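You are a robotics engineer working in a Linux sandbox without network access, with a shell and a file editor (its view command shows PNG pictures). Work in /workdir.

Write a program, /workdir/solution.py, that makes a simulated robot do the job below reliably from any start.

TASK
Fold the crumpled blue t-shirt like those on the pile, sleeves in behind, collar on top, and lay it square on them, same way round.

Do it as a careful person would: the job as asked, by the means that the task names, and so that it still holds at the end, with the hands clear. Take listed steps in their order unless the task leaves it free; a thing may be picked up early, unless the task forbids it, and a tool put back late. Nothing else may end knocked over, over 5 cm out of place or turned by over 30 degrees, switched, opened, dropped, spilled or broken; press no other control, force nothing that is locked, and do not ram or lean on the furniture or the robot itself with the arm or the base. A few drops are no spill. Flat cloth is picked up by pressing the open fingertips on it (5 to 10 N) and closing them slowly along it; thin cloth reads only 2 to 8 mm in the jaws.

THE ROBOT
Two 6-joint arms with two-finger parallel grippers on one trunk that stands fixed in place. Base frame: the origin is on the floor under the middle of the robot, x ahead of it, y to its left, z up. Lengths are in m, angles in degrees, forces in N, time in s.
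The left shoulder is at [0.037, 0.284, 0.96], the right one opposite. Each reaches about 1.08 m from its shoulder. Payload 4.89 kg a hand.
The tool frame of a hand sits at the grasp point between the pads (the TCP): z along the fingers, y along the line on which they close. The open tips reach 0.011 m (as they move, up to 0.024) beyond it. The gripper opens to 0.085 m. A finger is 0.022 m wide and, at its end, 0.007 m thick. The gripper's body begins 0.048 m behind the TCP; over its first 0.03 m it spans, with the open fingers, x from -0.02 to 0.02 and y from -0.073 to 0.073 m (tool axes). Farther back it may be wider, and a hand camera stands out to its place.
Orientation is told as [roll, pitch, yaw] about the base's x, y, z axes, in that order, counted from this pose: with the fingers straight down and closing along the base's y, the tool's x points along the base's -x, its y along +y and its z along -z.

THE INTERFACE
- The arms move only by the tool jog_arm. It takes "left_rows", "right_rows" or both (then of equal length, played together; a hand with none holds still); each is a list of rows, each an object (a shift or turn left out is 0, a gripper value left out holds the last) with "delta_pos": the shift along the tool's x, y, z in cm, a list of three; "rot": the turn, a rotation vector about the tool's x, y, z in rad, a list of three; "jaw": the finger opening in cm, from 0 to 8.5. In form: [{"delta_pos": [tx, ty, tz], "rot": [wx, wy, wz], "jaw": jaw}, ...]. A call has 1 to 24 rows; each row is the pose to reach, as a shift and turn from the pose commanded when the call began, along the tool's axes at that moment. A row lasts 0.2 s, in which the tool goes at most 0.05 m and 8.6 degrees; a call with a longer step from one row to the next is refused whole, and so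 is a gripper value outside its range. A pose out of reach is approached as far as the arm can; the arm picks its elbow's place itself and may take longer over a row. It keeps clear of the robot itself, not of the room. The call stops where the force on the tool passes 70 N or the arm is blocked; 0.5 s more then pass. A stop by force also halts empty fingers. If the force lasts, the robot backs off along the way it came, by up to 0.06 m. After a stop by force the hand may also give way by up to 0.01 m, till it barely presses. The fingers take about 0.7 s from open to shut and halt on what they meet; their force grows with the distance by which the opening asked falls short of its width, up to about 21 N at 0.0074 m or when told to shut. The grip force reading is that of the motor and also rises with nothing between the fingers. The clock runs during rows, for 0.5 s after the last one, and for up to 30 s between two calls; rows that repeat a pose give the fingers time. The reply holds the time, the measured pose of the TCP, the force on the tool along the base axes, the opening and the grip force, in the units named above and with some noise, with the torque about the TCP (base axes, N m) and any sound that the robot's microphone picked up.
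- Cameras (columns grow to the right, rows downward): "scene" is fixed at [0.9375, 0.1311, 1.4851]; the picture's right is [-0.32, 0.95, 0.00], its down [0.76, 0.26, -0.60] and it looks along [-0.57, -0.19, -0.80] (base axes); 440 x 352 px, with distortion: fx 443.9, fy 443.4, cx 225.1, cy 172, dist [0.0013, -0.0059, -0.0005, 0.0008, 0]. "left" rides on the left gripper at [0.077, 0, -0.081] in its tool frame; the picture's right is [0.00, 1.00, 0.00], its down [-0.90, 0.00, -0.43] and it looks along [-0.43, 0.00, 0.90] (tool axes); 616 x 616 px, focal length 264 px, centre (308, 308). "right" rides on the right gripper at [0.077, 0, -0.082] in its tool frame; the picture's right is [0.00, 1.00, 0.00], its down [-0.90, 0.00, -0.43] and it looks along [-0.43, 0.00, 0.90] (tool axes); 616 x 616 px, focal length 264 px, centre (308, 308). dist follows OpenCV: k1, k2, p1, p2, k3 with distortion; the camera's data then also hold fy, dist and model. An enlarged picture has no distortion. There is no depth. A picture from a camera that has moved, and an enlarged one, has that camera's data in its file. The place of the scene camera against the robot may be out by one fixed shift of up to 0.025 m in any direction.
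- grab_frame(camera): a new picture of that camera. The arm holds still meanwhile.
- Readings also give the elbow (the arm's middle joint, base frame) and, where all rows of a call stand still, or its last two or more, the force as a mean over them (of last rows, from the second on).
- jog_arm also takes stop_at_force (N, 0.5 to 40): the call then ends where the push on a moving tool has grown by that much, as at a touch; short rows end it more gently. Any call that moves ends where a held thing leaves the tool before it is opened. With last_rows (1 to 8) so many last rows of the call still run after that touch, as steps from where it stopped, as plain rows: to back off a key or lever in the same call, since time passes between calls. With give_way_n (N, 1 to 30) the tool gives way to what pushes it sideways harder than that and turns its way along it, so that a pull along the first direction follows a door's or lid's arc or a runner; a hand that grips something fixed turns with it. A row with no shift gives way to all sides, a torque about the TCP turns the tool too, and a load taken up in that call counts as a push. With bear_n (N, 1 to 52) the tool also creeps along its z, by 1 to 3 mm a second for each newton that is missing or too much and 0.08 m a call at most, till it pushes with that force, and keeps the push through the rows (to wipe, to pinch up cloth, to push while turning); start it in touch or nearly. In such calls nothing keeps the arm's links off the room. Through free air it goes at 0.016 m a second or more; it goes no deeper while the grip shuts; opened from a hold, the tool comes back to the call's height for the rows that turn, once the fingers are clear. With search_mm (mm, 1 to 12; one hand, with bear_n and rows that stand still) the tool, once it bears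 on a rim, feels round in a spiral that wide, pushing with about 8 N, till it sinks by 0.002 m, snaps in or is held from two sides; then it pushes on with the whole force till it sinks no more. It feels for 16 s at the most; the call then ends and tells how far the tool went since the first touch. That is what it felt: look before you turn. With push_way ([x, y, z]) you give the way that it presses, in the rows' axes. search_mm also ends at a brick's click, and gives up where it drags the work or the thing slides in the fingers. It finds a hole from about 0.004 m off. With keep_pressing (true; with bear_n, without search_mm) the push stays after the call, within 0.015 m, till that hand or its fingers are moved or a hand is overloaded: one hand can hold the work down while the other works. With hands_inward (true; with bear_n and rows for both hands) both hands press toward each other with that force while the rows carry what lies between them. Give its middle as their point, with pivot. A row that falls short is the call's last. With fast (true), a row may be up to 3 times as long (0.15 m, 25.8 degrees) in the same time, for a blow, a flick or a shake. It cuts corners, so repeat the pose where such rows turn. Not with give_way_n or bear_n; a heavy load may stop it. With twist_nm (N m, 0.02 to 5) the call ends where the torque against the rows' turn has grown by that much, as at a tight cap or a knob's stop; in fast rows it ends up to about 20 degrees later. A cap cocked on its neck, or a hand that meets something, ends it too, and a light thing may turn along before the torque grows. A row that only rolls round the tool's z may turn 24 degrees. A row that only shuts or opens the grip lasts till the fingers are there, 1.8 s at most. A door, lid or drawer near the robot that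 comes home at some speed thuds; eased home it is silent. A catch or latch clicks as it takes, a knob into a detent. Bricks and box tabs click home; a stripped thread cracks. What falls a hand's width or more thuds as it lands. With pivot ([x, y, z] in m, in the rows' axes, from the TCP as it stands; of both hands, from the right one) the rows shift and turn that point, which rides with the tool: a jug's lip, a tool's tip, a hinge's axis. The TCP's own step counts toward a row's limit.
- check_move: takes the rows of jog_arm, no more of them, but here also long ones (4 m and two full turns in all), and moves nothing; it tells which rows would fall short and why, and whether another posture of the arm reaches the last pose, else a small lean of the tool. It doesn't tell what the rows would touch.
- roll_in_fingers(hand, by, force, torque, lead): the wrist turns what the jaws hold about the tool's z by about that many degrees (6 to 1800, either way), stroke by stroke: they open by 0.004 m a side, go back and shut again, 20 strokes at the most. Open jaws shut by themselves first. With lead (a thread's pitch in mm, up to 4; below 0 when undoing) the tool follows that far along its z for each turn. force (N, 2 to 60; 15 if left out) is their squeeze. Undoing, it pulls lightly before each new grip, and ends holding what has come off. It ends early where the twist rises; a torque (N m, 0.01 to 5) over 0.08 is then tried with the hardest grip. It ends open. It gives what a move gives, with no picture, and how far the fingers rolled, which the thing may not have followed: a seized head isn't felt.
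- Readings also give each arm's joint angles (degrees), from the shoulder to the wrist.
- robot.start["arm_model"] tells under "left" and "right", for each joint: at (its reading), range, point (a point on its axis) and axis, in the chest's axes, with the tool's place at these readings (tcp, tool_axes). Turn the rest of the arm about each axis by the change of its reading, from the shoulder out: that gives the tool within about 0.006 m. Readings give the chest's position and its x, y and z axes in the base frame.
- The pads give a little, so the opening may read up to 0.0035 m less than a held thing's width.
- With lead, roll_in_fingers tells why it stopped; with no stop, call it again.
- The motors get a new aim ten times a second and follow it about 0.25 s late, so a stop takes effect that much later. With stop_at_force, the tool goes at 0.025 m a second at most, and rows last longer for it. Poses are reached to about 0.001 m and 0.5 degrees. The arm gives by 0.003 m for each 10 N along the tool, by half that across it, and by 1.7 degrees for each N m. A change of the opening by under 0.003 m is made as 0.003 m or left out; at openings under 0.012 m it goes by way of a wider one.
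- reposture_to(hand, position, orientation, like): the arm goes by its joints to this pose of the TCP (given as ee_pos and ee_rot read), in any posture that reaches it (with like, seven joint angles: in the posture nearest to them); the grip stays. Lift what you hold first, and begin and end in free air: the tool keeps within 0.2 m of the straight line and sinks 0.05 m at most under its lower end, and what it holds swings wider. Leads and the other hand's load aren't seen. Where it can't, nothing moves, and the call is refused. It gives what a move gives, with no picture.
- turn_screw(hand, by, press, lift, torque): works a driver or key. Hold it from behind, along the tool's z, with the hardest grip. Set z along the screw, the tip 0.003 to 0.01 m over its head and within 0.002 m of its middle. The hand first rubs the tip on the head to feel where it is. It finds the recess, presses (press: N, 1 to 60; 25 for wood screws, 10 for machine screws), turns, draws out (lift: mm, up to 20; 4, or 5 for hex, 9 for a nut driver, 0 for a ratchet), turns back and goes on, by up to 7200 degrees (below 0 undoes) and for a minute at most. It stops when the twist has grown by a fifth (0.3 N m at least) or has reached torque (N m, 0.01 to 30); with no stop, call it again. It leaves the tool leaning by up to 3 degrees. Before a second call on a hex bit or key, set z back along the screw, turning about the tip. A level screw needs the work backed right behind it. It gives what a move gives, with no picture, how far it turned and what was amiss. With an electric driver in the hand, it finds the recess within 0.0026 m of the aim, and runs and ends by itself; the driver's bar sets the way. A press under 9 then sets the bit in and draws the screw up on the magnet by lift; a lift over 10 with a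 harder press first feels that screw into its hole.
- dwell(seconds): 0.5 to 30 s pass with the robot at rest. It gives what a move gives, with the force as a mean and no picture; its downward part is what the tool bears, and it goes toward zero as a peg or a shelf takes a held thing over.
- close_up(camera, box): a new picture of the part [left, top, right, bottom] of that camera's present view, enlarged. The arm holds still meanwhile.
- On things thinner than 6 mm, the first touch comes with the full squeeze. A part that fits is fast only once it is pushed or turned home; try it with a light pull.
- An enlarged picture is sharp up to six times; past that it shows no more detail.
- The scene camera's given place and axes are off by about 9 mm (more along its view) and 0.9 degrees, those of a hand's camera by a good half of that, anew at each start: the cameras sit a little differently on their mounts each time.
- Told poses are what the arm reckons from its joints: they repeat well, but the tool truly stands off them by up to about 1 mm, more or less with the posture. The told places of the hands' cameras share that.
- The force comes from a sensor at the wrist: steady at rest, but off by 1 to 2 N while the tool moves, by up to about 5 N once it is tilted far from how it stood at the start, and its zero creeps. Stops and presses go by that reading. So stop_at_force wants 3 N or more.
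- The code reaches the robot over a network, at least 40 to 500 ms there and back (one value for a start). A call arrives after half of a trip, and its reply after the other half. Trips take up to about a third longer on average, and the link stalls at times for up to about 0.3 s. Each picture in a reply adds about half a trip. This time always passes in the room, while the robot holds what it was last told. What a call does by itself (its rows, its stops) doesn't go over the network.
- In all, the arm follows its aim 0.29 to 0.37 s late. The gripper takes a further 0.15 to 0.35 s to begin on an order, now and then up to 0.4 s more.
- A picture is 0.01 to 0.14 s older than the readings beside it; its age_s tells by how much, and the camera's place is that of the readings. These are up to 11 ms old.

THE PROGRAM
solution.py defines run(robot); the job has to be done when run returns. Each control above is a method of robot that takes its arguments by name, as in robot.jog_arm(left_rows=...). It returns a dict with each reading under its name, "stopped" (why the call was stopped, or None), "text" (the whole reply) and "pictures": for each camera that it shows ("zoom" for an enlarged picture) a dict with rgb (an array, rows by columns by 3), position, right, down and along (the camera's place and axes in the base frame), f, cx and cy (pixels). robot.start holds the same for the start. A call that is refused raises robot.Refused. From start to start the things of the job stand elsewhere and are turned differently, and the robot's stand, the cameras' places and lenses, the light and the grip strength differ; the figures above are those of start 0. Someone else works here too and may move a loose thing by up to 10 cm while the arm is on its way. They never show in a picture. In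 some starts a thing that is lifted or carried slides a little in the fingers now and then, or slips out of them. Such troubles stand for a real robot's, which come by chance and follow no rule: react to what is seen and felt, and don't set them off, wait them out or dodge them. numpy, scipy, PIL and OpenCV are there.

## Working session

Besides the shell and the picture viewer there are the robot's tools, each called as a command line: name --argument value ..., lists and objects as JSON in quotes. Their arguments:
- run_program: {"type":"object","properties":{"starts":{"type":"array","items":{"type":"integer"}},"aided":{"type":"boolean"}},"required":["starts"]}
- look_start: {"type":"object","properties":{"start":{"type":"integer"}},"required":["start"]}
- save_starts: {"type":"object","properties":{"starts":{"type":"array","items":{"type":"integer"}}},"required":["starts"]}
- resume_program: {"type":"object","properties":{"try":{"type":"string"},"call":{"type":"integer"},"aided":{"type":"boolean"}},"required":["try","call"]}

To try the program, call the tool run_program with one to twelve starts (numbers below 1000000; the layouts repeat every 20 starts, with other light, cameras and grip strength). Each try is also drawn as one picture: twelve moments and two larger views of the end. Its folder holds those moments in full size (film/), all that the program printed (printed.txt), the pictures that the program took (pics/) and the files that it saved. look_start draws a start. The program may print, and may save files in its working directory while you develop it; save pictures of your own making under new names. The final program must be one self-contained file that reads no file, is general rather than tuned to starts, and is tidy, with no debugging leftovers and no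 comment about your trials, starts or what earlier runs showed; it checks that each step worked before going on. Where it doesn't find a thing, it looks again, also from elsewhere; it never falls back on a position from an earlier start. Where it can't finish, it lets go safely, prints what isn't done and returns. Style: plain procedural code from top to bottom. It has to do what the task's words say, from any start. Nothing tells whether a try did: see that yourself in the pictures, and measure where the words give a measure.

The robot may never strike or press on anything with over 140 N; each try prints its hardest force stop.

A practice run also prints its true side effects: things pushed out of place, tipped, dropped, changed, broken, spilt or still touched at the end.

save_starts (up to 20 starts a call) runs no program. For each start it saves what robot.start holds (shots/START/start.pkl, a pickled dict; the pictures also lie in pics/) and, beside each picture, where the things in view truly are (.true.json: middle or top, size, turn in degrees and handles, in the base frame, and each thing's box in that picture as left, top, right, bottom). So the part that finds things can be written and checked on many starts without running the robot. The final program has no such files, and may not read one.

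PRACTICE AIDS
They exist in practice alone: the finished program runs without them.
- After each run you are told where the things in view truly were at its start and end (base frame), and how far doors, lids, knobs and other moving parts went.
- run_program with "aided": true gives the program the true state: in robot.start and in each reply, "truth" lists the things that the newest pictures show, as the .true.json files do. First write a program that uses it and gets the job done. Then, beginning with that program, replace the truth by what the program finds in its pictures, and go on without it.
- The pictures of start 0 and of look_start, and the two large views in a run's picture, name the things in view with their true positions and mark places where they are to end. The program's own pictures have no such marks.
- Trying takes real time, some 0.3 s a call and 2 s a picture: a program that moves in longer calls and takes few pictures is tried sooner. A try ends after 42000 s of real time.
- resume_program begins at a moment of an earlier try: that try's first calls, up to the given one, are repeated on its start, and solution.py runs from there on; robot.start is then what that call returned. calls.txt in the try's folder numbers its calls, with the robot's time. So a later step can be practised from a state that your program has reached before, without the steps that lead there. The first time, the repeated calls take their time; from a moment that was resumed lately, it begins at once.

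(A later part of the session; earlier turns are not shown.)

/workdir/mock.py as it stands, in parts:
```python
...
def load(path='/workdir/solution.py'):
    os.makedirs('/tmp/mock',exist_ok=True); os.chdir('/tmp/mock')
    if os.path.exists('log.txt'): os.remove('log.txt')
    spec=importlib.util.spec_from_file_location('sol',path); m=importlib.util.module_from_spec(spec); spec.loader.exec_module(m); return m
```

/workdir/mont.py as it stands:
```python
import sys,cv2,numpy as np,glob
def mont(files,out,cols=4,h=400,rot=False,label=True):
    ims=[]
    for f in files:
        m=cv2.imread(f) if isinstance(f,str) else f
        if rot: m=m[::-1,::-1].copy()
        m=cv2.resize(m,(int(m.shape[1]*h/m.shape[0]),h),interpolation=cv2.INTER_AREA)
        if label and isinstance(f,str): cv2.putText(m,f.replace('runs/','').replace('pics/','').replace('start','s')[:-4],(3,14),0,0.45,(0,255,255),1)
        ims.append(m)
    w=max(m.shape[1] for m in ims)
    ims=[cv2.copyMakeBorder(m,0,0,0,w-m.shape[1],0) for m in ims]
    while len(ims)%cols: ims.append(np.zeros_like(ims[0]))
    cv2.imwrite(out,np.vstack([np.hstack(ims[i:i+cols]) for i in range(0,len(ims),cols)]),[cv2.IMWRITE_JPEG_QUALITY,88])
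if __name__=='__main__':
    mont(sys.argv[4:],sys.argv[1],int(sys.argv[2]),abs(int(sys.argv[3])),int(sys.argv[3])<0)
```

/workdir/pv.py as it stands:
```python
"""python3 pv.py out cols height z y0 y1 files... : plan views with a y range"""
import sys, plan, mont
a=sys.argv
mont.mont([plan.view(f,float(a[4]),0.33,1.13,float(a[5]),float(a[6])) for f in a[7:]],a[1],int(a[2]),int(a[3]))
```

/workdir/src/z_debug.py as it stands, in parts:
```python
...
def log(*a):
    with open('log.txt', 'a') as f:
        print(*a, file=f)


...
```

View /workdir/v/r1.jpg

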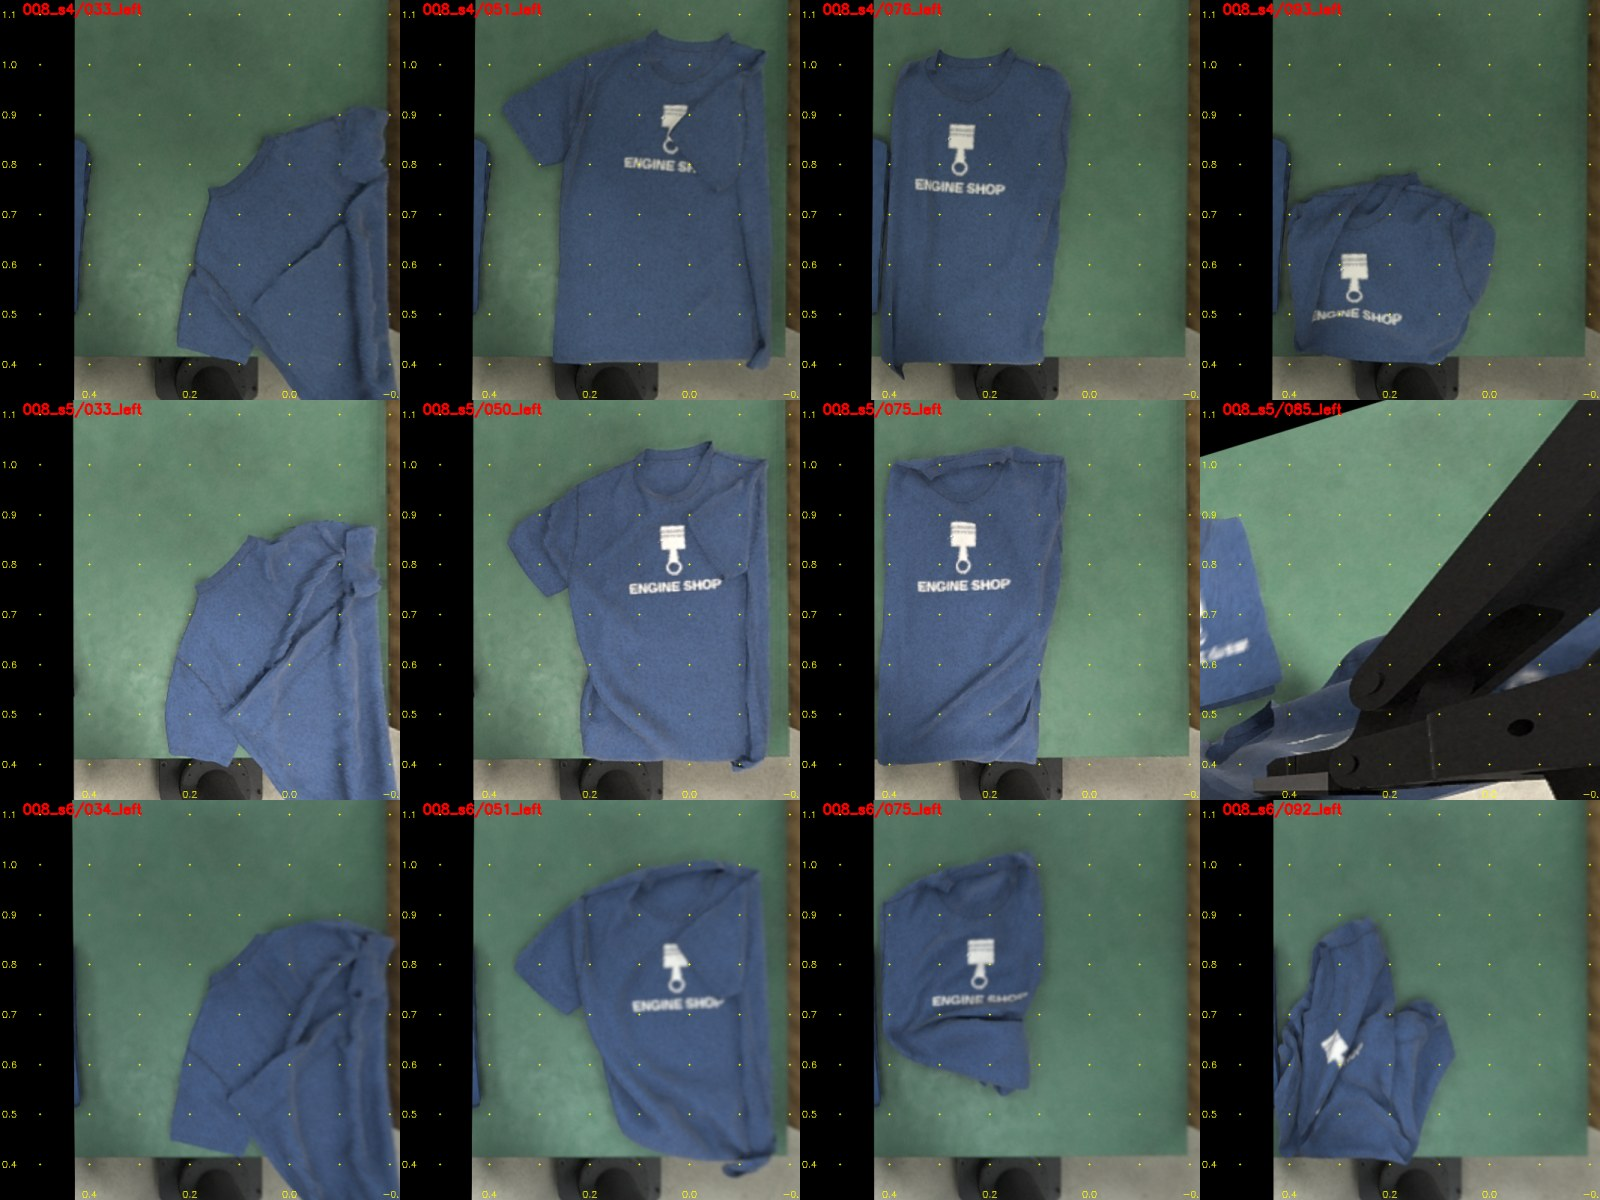

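```bash
cd /workdir && python3 mont.py v/r1.jpg 4 400 runs/008_start4/pics/{067_scene,084_right,087_right,106_left,118_zoom}.png runs/008_start5/pics/{066_scene,085_left,093_zoom}.png; python3 pv.py v/r2.jpg 3 500 0.779 0.25 0.85 runs/008_start{0,4}/pics/005_left.png runs/008_start2/pics/006_left.png; grep -A1 '^#' runs/008_start4/log.txt | sed -n '/^#7[7-9]/,/^#9[0-2]/p' | cut -c1-175 | head -30
```

```text
#77 t=173.7 w=2451 l:[0.7717, 0.6407, 0.8249] a(-10,0) F[-0.8, -1.0, 0.0] w4.5 g26.3 r:[0.53, 0.5151, 0.8231] a(-100,-50) F[3.2, 0.0, -1.1] w3.8 g6.1 
     T [[0.628, 0.387, 0.741], [0.728, 0.237, 0.753], [0.71, 0.146, 0.752], [0.759, 0.498, 0.78]] n[0.808, 0.467, 0.786] open 0.38
#78 t=175.1 w=2470 l:[0.7716, 0.6405, 0.8252] a(-10,0) F[-0.4, 0.0, 0.3] w25.3 g0.1 r:[0.5299, 0.5148, 0.8233] a(-100,-50) F[3.1, 0.3, -0.9] w25.0 g0.1 
     T [[0.628, 0.387, 0.741], [0.728, 0.236, 0.753], [0.711, 0.146, 0.752], [0.759, 0.497, 0.78]] n[0.809, 0.464, 0.781] open 0.38
#79 t=176.3 w=2482 l:[0.7717, 0.6405, 0.9253] a(-10,0) F[-0.4, -0.4, -0.2] w25.3 g0.1 r:[0.5253, 0.4854, 0.9081] a(-100,-50) F[3.9, 0.1, -0.8] w25.0 g0.0 
     T [[0.628, 0.387, 0.741], [0.728, 0.236, 0.753], [0.711, 0.146, 0.752], [0.759, 0.497, 0.78]] n[0.809, 0.464, 0.781] open 0.39
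#80 t=179.7 w=2485 l:[0.7715, 0.6409, 0.9246] a(-10,-0) F[0.6, -0.6, 0.1] w25.3 g0.0 r:[0.2879, -0.1586, 1.0796] a(20,0) F[0.7, 0.7, -0.7] w25.0 g0.1 
     T [[0.628, 0.387, 0.741], [0.728, 0.236, 0.753], [0.711, 0.146, 0.752], [0.759, 0.497, 0.78]] n[0.809, 0.464, 0.781] open 0.39
#81 t=182.8 w=2487 l:[0.6945, 0.4202, 1.201] a(-90,0) F[0.1, -0.3, 0.4] w85.1 g0.0 r:[0.2882, -0.1595, 1.08] a(20,-0) F[0.7, -0.2, -0.3] w25.0 g0.0 
     T [[0.628, 0.387, 0.741], [0.728, 0.236, 0.753], [0.711, 0.146, 0.752], [0.759, 0.497, 0.78]] n[0.809, 0.464, 0.781] open 0.39
--
#83 t=185.5 w=2493 l:[0.5345, 0.5164, 0.8346] a(0,-0) F[0.1, -0.4, 0.2] w35.2 g0.1 r:[0.2884, -0.1593, 1.08] a(20,-0) F[0.3, 0.4, -0.5] w25.0 g0.1 
     T [[0.628, 0.387, 0.741], [0.728, 0.236, 0.753], [0.711, 0.146, 0.752], [0.759, 0.497, 0.78]] n[0.809, 0.464, 0.781] open 0.39
#84 t=187.9 w=2523 l:[0.536, 0.5154, 0.8068] a(-0,-0) F[-0.1, -0.2, 2.7] w35.2 g0.3 r:[0.2881, -0.1596, 1.08] a(20,-0) F[-0.2, 0.3, -1.0] w25.0 g0.1 
     T [[0.628, 0.387, 0.741], [0.728, 0.236, 0.753], [0.711, 0.146, 0.752], [0.759, 0.497, 0.78]] n[0.809, 0.464, 0.781] open 0.39
--
#85 t=190.0 w=2560 l:[0.5355, 0.5151, 0.8073] a(-0,0) F[-0.3, 0.4, 5.0] w2.6 g25.5 r:[0.2881, -0.1596, 1.08] a(20,-0) F[0.0, 0.4, -1.0] w25.0 g0.1 
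     T [[0.628, 0.387, 0.741], [0.728, 0.236, 0.753], [0.711, 0.146, 0.752], [0.759, 0.497, 0.78]] n[0.809, 0.464, 0.781] open 0.39
#86 t=190.8 w=2575 l:[0.5354, 0.515, 0.8256] a(-0,0) F[0.2, 0.1, -0.3] w2.6 g25.8 r:[0.2883, -0.1594, 1.08] a(20,-0) F[0.7, -0.3, -0.9] w25.0 g0.1 
     T [[0.628, 0.387, 0.741], [0.728, 0.236, 0.753], [0.711, 0.146, 0.752], [0.759, 0.497, 0.78]] n[0.809, 0.464, 0.781] open 0.39
#87 t=193.7 w=2628 l:[0.5426, 0.6806, 0.8263] a(-0,0) F[-0.2, -1.0, -0.1] w2.6 g26.3 r:[0.2882, -0.1596, 1.08] a(20,-0) F[0.7, 0.1, -0.6] w25.0 g0.1 
     T [[0.576, 0.455, 0.744], [0.623, 0.302, 0.753], [0.569, 0.238, 0.753], [0.741, 0.511, 0.78]] n[0.781, 0.464, 0.781] open 0.36
#88 t=195.1 w=2658 l:[0.5424, 0.6805, 0.8254] a(-0,0) F[0.0, -0.1, 0.0] w25.3 g0.0 r:[0.2882, -0.1596, 1.08] a(20,-0) F[0.5, -0.2, -0.6] w25.0 g0.1 
     T [[0.576, 0.454, 0.744], [0.623, 0.301, 0.753], [0.57, 0.238, 0.752], [0.742, 0.511, 0.78]] n[0.781, 0.464, 0.781] open 0.36
#89 t=196.3 w=2672 l:[0.5425, 0.6807, 0.926] a(-0,0) F[-0.1, -0.2, -0.4] w25.3 g0.1 r:[0.2883, -0.1594, 1.0799] a(20,-0) F[0.8, 0.2, -0.2] w25.0 g0.2 
     T [[0.576, 0.454, 0.744], [0.623, 0.301, 0.753], [0.57, 0.238, 0.752], [0.742, 0.511, 0.78]] n[0.781, 0.464, 0.781] open 0.36
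#90 t=198.4 w=2674 l:[0.6987, 0.4498, 1.2004] a(-90,-0) F[-0.2, -0.2, 0.2] w84.8 g0.1 r:[0.2881, -0.1593, 1.0801] a(20,-0) F[0.6, 0.1, -0.3] w25.0 g0.0 
```

View /workdir/v/r1.jpg

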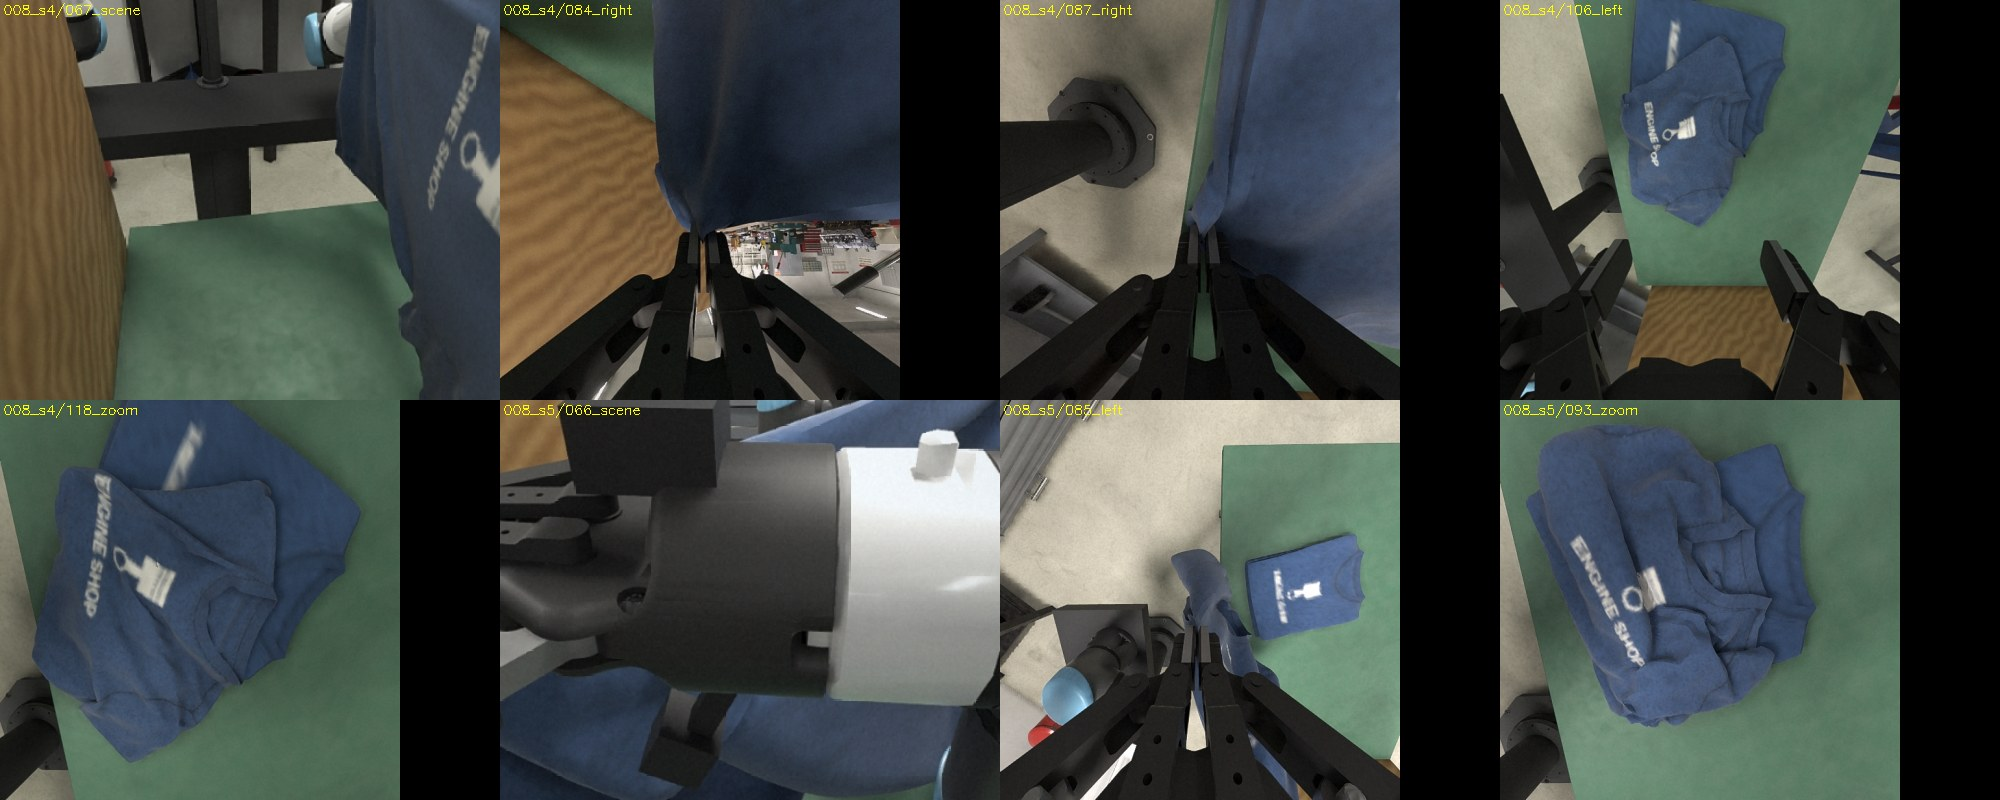

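View /workdir/v/r2.jpg

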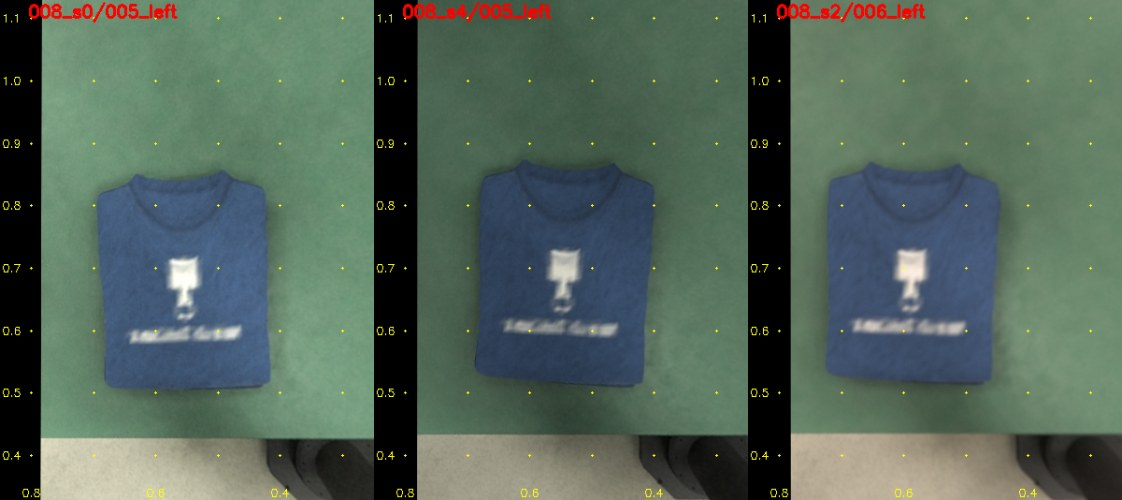

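```bash
cd /workdir && cat > tl.py <<'E'
"""python3 tl.py run first last : compact trace"""
import sys,re,numpy as np
L=open(f'runs/{sys.argv[1]}/log.txt').read().split('\n'); a,b=int(sys.argv[2]),int(sys.argv[3]); last=None
f=lambda v:' '.join('%4d'%round(1000*x) for x in v)
for i,l in enumerate(L):
    m=re.match(r'#(\d+) t=([\d.]+).* l:(\[.*?\]) a(\(.*?\)).*w([\d.]+) g.* r:(\[.*?\]) a(\(.*?\)).*w([\d.]+) g',l)
    if m and a<=int(m[1])<=b:
        t=re.match(r'\s+T (\[\[.*\]\]) n(\[.*?\])',L[i+1]); s=' | '.join(map(f,eval(t[1])+[eval(t[2])])) if t else ''
        if t and last is not None and np.abs(np.array(eval(t[1]))-last).max()<0.006: continue
        if t: last=np.array(eval(t[1]))
        print(m[1],'L',f(eval(m[3])),'R',f(eval(m[6])),'||',s)
E
python3 tl.py 008_start4 48 72; echo; python3 tl.py 008_start5 48 72; python3 - <<'E'
import json,glob
for f in sorted(glob.glob('/workdir/shots/*/pics/*.true.json'))[:60]:
    d=json.load(open(f)); d=d if isinstance(d,list) else d.get('things',d)
    t=[x for x in d if 'folded' in str(x)]
    if t: print(f[9:],t); break
E
```

```text
48 L 1009  147  807 R  404  193  794 ||  384  219  731 |  391  -84  719 |  858   62  747 |  932  324  742 | 1035   15  742
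49 L  979  200 1250 R  382  202 1251 ||  363  209 1179 |  394  205  868 |  878  175  784 |  902  201 1052 | 1016  146 1121
51 L  982   94 1026 R  381   94 1024 ||  364   99  951 |  397   82  709 |  869  126  741 |  896  139  819 | 1021   73  861
52 L  979  367  774 R  382  366  773 ||  376  366  700 |  409  146  699 |  863  131  741 |  887  209  746 | 1012  222  742
53 L  978  366  773 R  381  366  773 ||  392  373  681 |  410  145  699 |  863  131  741 |  887  208  745 | 1012  222  742
61 L  681  368  767 R  651   96  770 ||  388  373  692 |  409  147  703 |  853  133  741 |  880  207  745 | 1003  220  742
63 L  770  373 1076 R  770   90 1076 ||  675  317  742 |  761   54  755 |  790   29  808 |  773  273  752 |  872  190  742
65 L  430  374  779 R  430   92  782 ||  623  320  742 |  650   42  751 |  623   20  741 |  704  276  741 |  777  184  748

48 L  964  172  806 R  379  131  794 ||  405  190  735 |  400 -100  755 |  912   -2  755 |  862  332  750 | 1029   44  759
49 L  979  199 1250 R  403  202 1250 ||  394  220 1160 |  477  252  836 |  943  180  783 |  915  213 1067 | 1013  143 1148
51 L  981  132 1041 R  401  134 1040 ||  396  174  951 |  456  174  742 |  927  126  741 |  902  144  834 | 1012   66  914
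52 L  978  386  773 R  402  385  771 ||  432  358  744 |  454  186  741 |  914  155  741 |  885  247  742 | 1007  254  761
62 L  693  396  806 R  664  114  810 ||  437  356  742 |  454  186  742 |  907  159  741 |  877  248  741 |  991  248  748
63 L  346  660 1214 R  424  378 1214 ||  342  552  886 |  452  376  945 |  438  397  937 |  299  669  934 |  445  538  819
64 L  346  660 1213 R  425  378 1214 ||  356  556  885 |  455  379  945 |  441  400  937 |  314  675  932 |  460  543  819
66 L  481  698  820 R  556  417  820 ||  670  628  781 |  674  451  757 |  743  457  758 |  583  750  741 |  781  640  781
shots/12/pics/000_left.true.json [{'name': 'folded work t-shirt', 'centre': [0.691, 0.515, 0.769], 'size': [0.286, 0.372, 0.02], 'yaw': -88.0, 'tilt': 0, 'foot_top_z': [0.76, 0.779], 'box': [374, 162, 615, 386]}, {'name': 'folded work t-shirt', 'centre': [0.684, 0.514, 0.749], 'size': [0.286, 0.372, 0.02], 'yaw': -91.0, 'tilt': 0, 'foot_top_z': [0.736, 0.762], 'box': [369, 157, 596, 366]}]
```

```bash
cd /workdir && ls && wc -l src/* && cat src/a_motion.py
```

```text
base.py
build.sh
exp.py
fling2d.py
kin.py
marks.sh
mock.py
mont.py
pair.py
pics
plan.py
pv.py
runs
shots
solution.py
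src
start0
t1.py
t2.py
t3.py
t4.out
t4.py
tl.py
util.py
v
  242 src/a_motion.py
  139 src/b_vision.py
  110 src/c_exp.py
  298 src/c_steps.py
   21 src/d_exp.py
   51 src/z_debug.py
  861 total
import numpy as np
import cv2
from scipy import ndimage
from scipy.spatial.transform import Rotation

UP = np.array([0.0, 0.0, 1.0])
HANDS = ('left', 'right')
TOP, PILE_TOP = 0.74, 0.779                                     # heights of the table and of the pile
TABLE = np.array([0.41, -0.2, 0.70]), np.array([1.21, 1.0, TOP])
PANEL = np.array([0.455, -0.25, 0]), np.array([1.23, -0.2, 1.30])
BASES = {'left': np.array([0.06, 0.42, 0.96]), 'right': np.array([0.06, -0.42, 0.96])}
state = {}


class Failed(Exception):
    """A step could not be done."""


def unit(v):
    v = np.asarray(v, float)
    return v / np.linalg.norm(v, axis=-1, keepdims=True)


def way(degrees):
    return np.array([np.cos(np.radians(degrees)), np.sin(np.radians(degrees))])


def heading(v):
    return float(np.degrees(np.arctan2(v[1], v[0])))


def wrap(degrees, period=360):
    return (degrees + period / 2) % period - period / 2


# ---------------------------------------------------------------- the arms

def place(hand):
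    return np.array(state['reading'][hand + '_ee_pos'], float)


def axes(hand):
    turn = Rotation.from_euler('xyz', state['reading'][hand + '_ee_rot'], degrees=True)
    return turn.as_matrix() * [-1, 1, -1]


def aimed(yaw, lean):
    """Tool axes with level jaws, the fingers leaning from straight down toward the heading yaw."""
    angles = np.stack(np.broadcast_arrays(0.0, -np.asarray(lean, float), yaw), -1)
    return Rotation.from_euler('xyz', angles, degrees=True).as_matrix() * [-1, 1, -1]


def aim_of(hand):
    frame = axes(hand)
    yaw = heading(frame[:2, 1]) - 90
    return wrap(yaw), float(np.degrees(np.arctan2(frame[:2, 2] @ way(yaw), -frame[2, 2])))


def box_gap(points, low, high):
    return np.linalg.norm(np.maximum(np.maximum(low - points, points - high), 0), axis=-1)


def posture(hand, tcp, frames):
    """For each tool frame: balls that cover the arm (see RADII), its room to its own limits, and the wrist's roll."""
    side = 1 if hand == 'right' else -1
    base = BASES[hand]
    across, closing, fingers = frames[..., 0], frames[..., 1], frames[..., 2]
    wrist = tcp - 0.242 * fingers
    radius = np.linalg.norm((wrist - base)[:, :2], axis=1)
    swing = np.arctan2(wrist[:, 1] - base[1], wrist[:, 0] - base[0])
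    swing -= side * np.arcsin(np.minimum(0.134 / radius, 1))
    ahead = np.stack([np.cos(swing), np.sin(swing), 0 * swing], 1)
    inward = side * np.cross(UP, ahead)
    link = np.cross(fingers, side * inward)
    bend = np.linalg.norm(link, axis=1)
    link /= bend[:, None] + 1e-9
    forearm = wrist - 0.1 * link - 0.127 * inward
    out, high = ((forearm - base) * ahead).sum(1), forearm[:, 2] - base[2]
    reach = np.hypot(out, high)
    fold = np.arccos(np.clip((reach ** 2 - 0.425 ** 2 - 0.392 ** 2) / (2 * 0.425 * 0.392), -1, 1))
    rise = np.arctan2(out, high) - np.arctan2(0.392 * np.sin(fold), 0.425 + 0.392 * np.cos(fold))
    elbow = base + 0.425 * (np.sin(rise)[:, None] * ahead + np.cos(rise)[:, None] * UP)
    roll = np.arctan2((link * closing).sum(1), -(link * across).sum(1))
    balls = [base + (elbow - base) * t + 0.138 * inward for t in (0.55, 0.78)]
    balls += [elbow + t * inward for t in (0.165, 0.07, -0.03)]
    balls += [elbow + (forearm - elbow) * t for t in np.linspace(0.125, 1, 8)]
    balls += [forearm - 0.03 * inward, forearm + 0.06 * inward, wrist - 0.1 * link, wrist, tcp - 0.17 * fingers, tcp - 0.11 * fingers]
    balls += [tcp - 0.06 * fingers + s * closing for s in (-0.04, 0.04)] + [tcp - 0.09 * fingers + 0.075 * across, tcp + 0 * fingers]
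    limits = [(0.816 - reach) * 2, (reach - 0.22) / 2, (radius - 0.17) / 2, (bend - 0.3) / 4, (np.radians(168) - abs(roll)) / 4]
    return np.stack(balls), np.min(limits, 0), roll


def body(hand, tcp=None, frame=None):
    return posture(hand, place(hand) if tcp is None else tcp, (axes(hand) if frame is None else frame)[None])[0][:, 0]


def room(hand, tcp, frames, other):
    """How much room (m) the arm has with the tool at tcp, for each tool frame; other is the other arm's body."""
    balls, limits, _ = posture(hand, np.asarray(tcp, float), frames)
    radii = RADII[:, None]
    apart = (balls ** 2).sum(-1)[..., None] + (other ** 2).sum(-1) - 2 * balls @ other.T
    gaps = [limits, ((np.sqrt(np.abs(apart)) - RADII).min(-1) - radii).min(0) - 0.02,
            (box_gap(balls, *PANEL) - radii).min(0),
            (box_gap(balls[5:-4], *STAND) - radii[5:-4]).min(0) - 0.03]
    for box in (TABLE, state.get('pile_box', TABLE)):
        gaps.append((box_gap(balls[:-1], *box) - radii[:-1]).min(0) + 0.01)
    return np.min(gaps, 0)


RADII = np.array([0.06] * 5 + [0.045] * 11 + [0.055, 0.045, 0.045] + [0.022] * 4)
STAND = np.array([-0.2, -0.6, 0.0]), np.array([0.17, 0.6, 0.8])
YAWS, LEANS = (g.ravel() for g in np.meshgrid(np.arange(-180, 180, 10.0), np.arange(-100, 101, 10.0)))
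FRAMES = aimed(YAWS, LEANS)
OTHER = {'left': 'right', 'right': 'left'}


def turning(yaw, lean):
    return (wrap(YAWS[:, None] - yaw) ** 2 + (LEANS[:, None] - lean) ** 2) / 900


def stepping(yaw, lean):
    cost = turning(yaw, lean)
    return (cost + 30 * np.maximum(cost - 1.2, 0)).astype('f4')


STEPPING = stepping(YAWS, LEANS)


def crowding(hand, tcp, other):
    return 40 * np.maximum(0.035 - room(hand, tcp, FRAMES, other), 0) ** 2 / 0.035 ** 2


def plan(hand, points, others, last=None, like=None):
    """The tool's (yaw, lean) at each point: turning little, with room, and ending at last if given."""
    cost, trail, rolled = np.zeros(1), [], posture(hand, place(hand), axes(hand)[None])[2]
    for point, other in zip(points, others):
        roll = posture(hand, point, FRAMES)[2].astype('f4')
        total = (STEPPING if trail else stepping(*aim_of(hand))) + cost.astype('f4')
        total[np.abs(roll[:, None] - rolled) > 2] += 3000
        trail.append(total.argmin(1))
        cost, rolled = total[np.arange(len(roll)), trail[-1]], roll
        cost = cost + crowding(hand, point, other) + 0.02 * (LEANS / 30) ** 2
        if like is not None:
            cost = cost + 0.3 * turning(*like)[:, 0]
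    if last is not None:
        cost = cost + 5000 * turning(*last)[:, 0]
    chosen = [cost.argmin()]
    for back in reversed(trail[1:]):
        chosen.insert(0, back[chosen[0]])
    aims = [(YAWS[k], LEANS[k]) for k in chosen]
    return aims if last is None else aims[:-1] + [last]


def choose_aims(points, ends, like):
    """Plan the aims of one hand, or of both in turn from several first guesses until the arms have room."""
    count, plans = len(next(iter(points.values()))), []
    for first, lean in (('left', 45), ('right', 80), ('left', 10), ('right', 45)) if len(points) == 2 else ((*points, 0),):
        second, aims = OTHER[first], {}
        bodies = {second: [body(second, p, aimed(heading(p - BASES[second]), lean)) for p in points[second]]
                  if second in points else [body(second)] * count}
        for hand in (first, second, first) if second in points else (first,):
            aims[hand] = plan(hand, points[hand], bodies[OTHER[hand]], ends.get(hand), like.get(hand))
            bodies[hand] = [body(hand, p, aimed(*aim)) for p, aim in zip(points[hand], aims[hand])]
        least = min(room(h, p, aimed(*aim)[None], b)[0] for h in aims for p, aim, b in zip(points[h], aims[h], bodies[OTHER[h]]))
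        plans.append((least, aims))
        if least > 0.015:
            break
    least, aims = max(plans, key=lambda p: p[0])
    mark('tight', round(least, 3), len(plans)) if least < 0.01 else None
    return aims


def call(name, **arguments):
    reply = getattr(state['robot'], name)(**arguments)
    state['reading'] = reply
    trace(name, reply)
    if 'left the tool' in (reply['stopped'] or ''):
        raise Failed('the cloth slipped out of the fingers')
    return reply


def play(poses, jaw=None, **options):
    """Run the hands through poses (hand -> list of (position, axes)), one pose a row."""
    count = len(next(iter(poses.values())))
    size = int(np.ceil(count / np.ceil(count / 24)))
    for first in range(0, count, size):
        rows = {}
        for hand, track in poses.items():
            origin, frame = place(hand), axes(hand)
            rows[hand + '_rows'] = [{'delta_pos': (100 * frame.T @ (p - origin)).tolist(),
                                     'rot': Rotation.from_matrix(frame.T @ f).as_rotvec().tolist()}
                                    for p, f in track[first:first + size]]
            if jaw is not None:
                rows[hand + '_rows'][0]['jaw'] = jaw
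        reply = call('jog_arm', **rows, **options)
        if first + size < count and any(np.linalg.norm(place(h) - t[first + size][0]) > 0.0495 * (1 + 2 * ('fast' in options))
                                        for h, t in poses.items()):
            raise Failed('an arm could not follow its path')
        if reply['stopped']:
            break
    return reply


def move(paths, speed=0.24, ends=None, like=None, jaw=None, **options):
    """Move the hands together through their points (hand -> list of positions, equally many)."""
    corners = {h: np.vstack([place(h), np.array(p, float)]) for h, p in paths.items()}
    legs = np.max([np.linalg.norm(np.diff(c, axis=0), axis=1) for c in corners.values()], 0)
    pieces_of = np.ceil(legs / min(0.08, legs.sum() / (9 if ends else 4) + 1e-4) + 1e-6)
    marks = np.concatenate([[0]] + [i + np.arange(1, n + 1) / n for i, n in enumerate(pieces_of)])
    spots = {h: np.stack([np.interp(marks, np.arange(len(c)), c[:, k]) for k in range(3)], 1) for h, c in corners.items()}
    tracks = {}
    for hand, aims in choose_aims({h: s[1:] for h, s in spots.items()}, ends or {}, like or {}).items():
        aims = np.array([aim_of(hand)] + aims)
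        aims[:, 0] = np.unwrap(aims[:, 0], period=360)
        tracks[hand] = np.hstack([spots[hand], aims])
    if speed > 0.25:
        options['fast'] = True
    needs = [np.maximum(np.linalg.norm(np.diff(t[:, :3], axis=0), axis=1) / (0.2 * speed),
                        np.linalg.norm(np.diff(t[:, 3:], axis=0), axis=1) / (14 if speed > 0.25 else 7.5)) for t in tracks.values()]
    clock = np.concatenate([[0], np.cumsum(np.max(needs, 0) + 1e-6)])
    ticks = np.linspace(0, clock[-1], int(np.ceil(clock[-1])) + 1)[1:]
    poses = {}
    for hand, track in tracks.items():
        rows = np.stack([np.interp(ticks, clock, track[:, k]) for k in range(5)], 1)
        poses[hand] = list(zip(rows[:, :3], aimed(rows[:, 3], rows[:, 4])))
    return play(poses, jaw, **options)


def shift(offsets, speed=0.2, jaw=None, **options):
    """Move the hands straight by their offsets, without turning them."""
    count = max(1, int(np.ceil(max(np.linalg.norm(o) for o in offsets.values()) / (0.2 * speed))))
    return play({h: [(place(h) + np.array(o) * (i + 1) / count, axes(h)) for i in range(count)]
                 for h, o in offsets.items()}, jaw, **options)


def grip(hands, opening):
    return call('jog_arm', **{hand + '_rows': [{'jaw': opening}] for hand in hands})


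def holds(hand):
    return state['reading'][hand + '_gripper_width'] > 0.001
```

```bash
cd /workdir && cat src/b_vision.py
```

```text
# ---------------------------------------------------------------- seeing

CORNER, CELL, CELLS = np.array([0.30, -0.30]), 0.002, (470, 600)
GRID = np.stack(np.meshgrid(*[CORNER[k] + CELL * np.arange(CELLS[k]) for k in (0, 1)], indexing='ij'), -1)
CLEAR_ROWS = 342        # rows of a hand camera's picture that the open fingers leave free


def spot(frame, u, v):
    """The place u toward the collar and v to the left of a frame (origin, heading)."""
    origin, angle = frame
    return origin + np.multiply.outer(u, way(angle)) + np.multiply.outer(v, way(angle + 90))


def local(frame, points):
    return (points - frame[0]) @ np.stack([way(frame[1]), way(frame[1] + 90)], 1)


def project(picture, points):
    offset = np.asarray(points, float) - picture['position']
    depth = np.maximum(offset @ picture['along'], 1e-3)
    return np.stack([picture['cx'] + picture['f'] * (offset @ picture['right']) / depth,
                     picture['cy'] + picture['f'] * (offset @ picture['down']) / depth], -1)


def pile_corners(margin=0.0):
    side = WIDTH / 2 + margin
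    return spot(state['pile'], np.array([CROSS - margin] * 2 + [NECK + margin] * 2), np.array([-side, side, side, -side]))


def survey(picture, height, without_pile=False):
    """Maps of the level at that height: where there is blue cloth, and where its white print is."""
    rgb = picture['rgb'].astype('f4')
    free = np.zeros(rgb.shape[:2], 'u1')
    free[:CLEAR_ROWS] = 1
    if without_pile:
        prism = [np.append(p, z) for p in pile_corners(0.016) for z in (TOP, PILE_TOP)]
        cv2.fillConvexPoly(free, cv2.convexHull(project(picture, prism).round().astype('i4')), 0)
    pixel = project(picture, np.dstack([GRID, np.full(CELLS, height)])).astype('f4')
    free = cv2.remap(free, pixel[..., 0], pixel[..., 1], cv2.INTER_NEAREST) > 0
    free &= (GRID[..., 1] > -0.2) & (GRID[..., 0] < 1.2)
    sharp = cv2.remap(rgb, pixel[..., 0], pixel[..., 1], cv2.INTER_LINEAR)
    light = np.log(cv2.GaussianBlur(sharp, (0, 0), 1.0) + 4)
    blue = (light[..., 2] - light[..., 1] > 0.06) & (light[..., 2] - light[..., 0] > 0.22) & free
    blue = cv2.morphologyEx(blue.astype('u1'), cv2.MORPH_OPEN, np.ones((2, 2), 'u1')) > 0
    if blue.sum() < 300:
        return blue & False, blue & False
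    bright = (sharp[..., 0] > 1.75 * np.median(sharp[blue, 0]) + 10) & (light[..., 2] - light[..., 1] > -0.1)
    bright &= ndimage.binary_fill_holes(ndimage.binary_closing(blue, iterations=8)) & free
    return ndimage.binary_fill_holes(blue | ndimage.binary_dilation(bright)), bright


def pieces(mask):
    """The connected parts of a map, the largest first."""
    count, labels, stats, _ = cv2.connectedComponentsWithStats(mask.astype('u1'))
    return [labels == 1 + k for k in np.argsort(-stats[1:, 4]) if stats[1 + k, 4] > 300]


def covered(mask, points):
    cell = np.clip(((points - CORNER) / CELL).round().astype(int), 0, np.array(CELLS) - 1)
    return mask[cell[..., 0], cell[..., 1]]


def find_print(white):
    """The frame of the chest print (middle of its line of text, heading to the collar) and how whole it is."""
    points = GRID[white]
    if len(points) < 120:
        return None
    angles = np.arange(-90, 90, 0.5)
    rows = points @ way(angles)
    counts = np.stack([np.histogram(r - r.mean(), np.arange(-0.3, 0.3, 0.002))[0] for r in rows.T]).astype(float)
    bands = ndimage.uniform_filter1d(counts, 9, axis=1)
    near = np.abs(wrap(angles - angles[bands.max(1).argmax()], 180)) < 8
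    best = np.argmax((ndimage.gaussian_filter1d(counts, 1, axis=1) ** 2).sum(1) * near)
    angle, level = angles[best], rows[:, best].mean() - 0.299 + 0.002 * bands[best].argmax()
    text = np.abs(rows[:, best] - level) < 0.016
    if text.all():
        return None
    if np.median(rows[~text, best]) < level:
        angle = wrap(angle + 180)
    uv = local((np.zeros(2), angle), points)
    low, high = np.percentile(uv[text, 1], [0.5, 99.5])
    middle, top = uv[text, 0].mean(), np.percentile(uv[~text, 0], 99)
    emblem = np.median(uv[~text, 1])
    across = (low + high) / 2 if high - low > TEXT_WIDTH - 0.012 else emblem
    return {'frame': (spot((np.zeros(2), angle), middle, across), angle),
            'width': high - low, 'height': top - middle, 'skew': emblem - (low + high) / 2}


def prints(white):
    """The chest prints on a map, the largest first."""
    found = [find_print(white & near) for near in pieces(ndimage.distance_transform_edt(~white) < 17)] if white.any() else []
    return [label for label in found if label]


def fit_outline(mask, shape, frame, reach, turn):
    """Lay the points shape (u, v) on the outline of mask, near frame: the best frame and its mean miss."""
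    gaps = np.minimum(np.abs(ndimage.distance_transform_edt(mask) - ndimage.distance_transform_edt(~mask)) * CELL, 0.02)
    for step in (0.005, 0.001):
        offsets = np.stack(np.meshgrid(*[np.arange(-reach, reach + 1e-6, step)] * 2), -1).reshape(-1, 2)
        tries = [(covered(gaps, spot((frame[0], a), *shape.T) + offsets[:, None]).mean(1), a)
                 for a in frame[1] + np.linspace(-turn, turn, 13)]
        misses, angle = min(tries, key=lambda t: t[0].min())
        frame, reach, turn = (frame[0] + offsets[misses.argmin()], angle), 0.006, turn / 5
    return frame, misses.min()


def polyline(corners, step=0.005):
    corners = np.array(corners, float)
    run_up = np.concatenate([[0], np.cumsum(np.linalg.norm(np.diff(corners, axis=0), axis=1))])
    return np.stack([np.interp(np.arange(0, run_up[-1], step), run_up, corners[:, k]) for k in (0, 1)], 1)


def mirrored(half):
    return half + [(u, -v) for u, v in reversed(half)]


# The shirt in the frame of its print, and the size of a folded one.
TEXT_WIDTH, PRINT_HEIGHT = 0.187, 0.123
NECK, HEM, HALF = 0.275, -0.375, 0.24
CROSS, WIDTH = -0.097, 0.286
NECKLINE = [(0.243, 0.135), (0.262, 0.086), (0.278, 0.074), (0.263, 0.055), (0.256, 0.02)]
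COLLAR = polyline(mirrored(NECKLINE))
FOLDED = polyline(mirrored([(CROSS, 0), (CROSS, WIDTH / 2), (0.24, WIDTH / 2)] + NECKLINE))


def edge_along(mask, start, direction, reach=0.6):
    """How far the mask goes on from start in that direction."""
    steps = np.arange(0, reach, 0.001)
    inside = covered(mask, start + steps[:, None] * direction)
    return steps[np.argmin(inside)] if not inside.all() else reach


def tip_toward(points, direction, depth=0.03):
    """Where to pinch the point of the cloth that lies farthest that way, and which way it points."""
    tip = points[np.argmax(points @ direction)]
    near = np.linalg.norm(points - tip, axis=1)
    return points[near < depth].mean(0), heading(tip - points[near < 0.05].mean(0))
```

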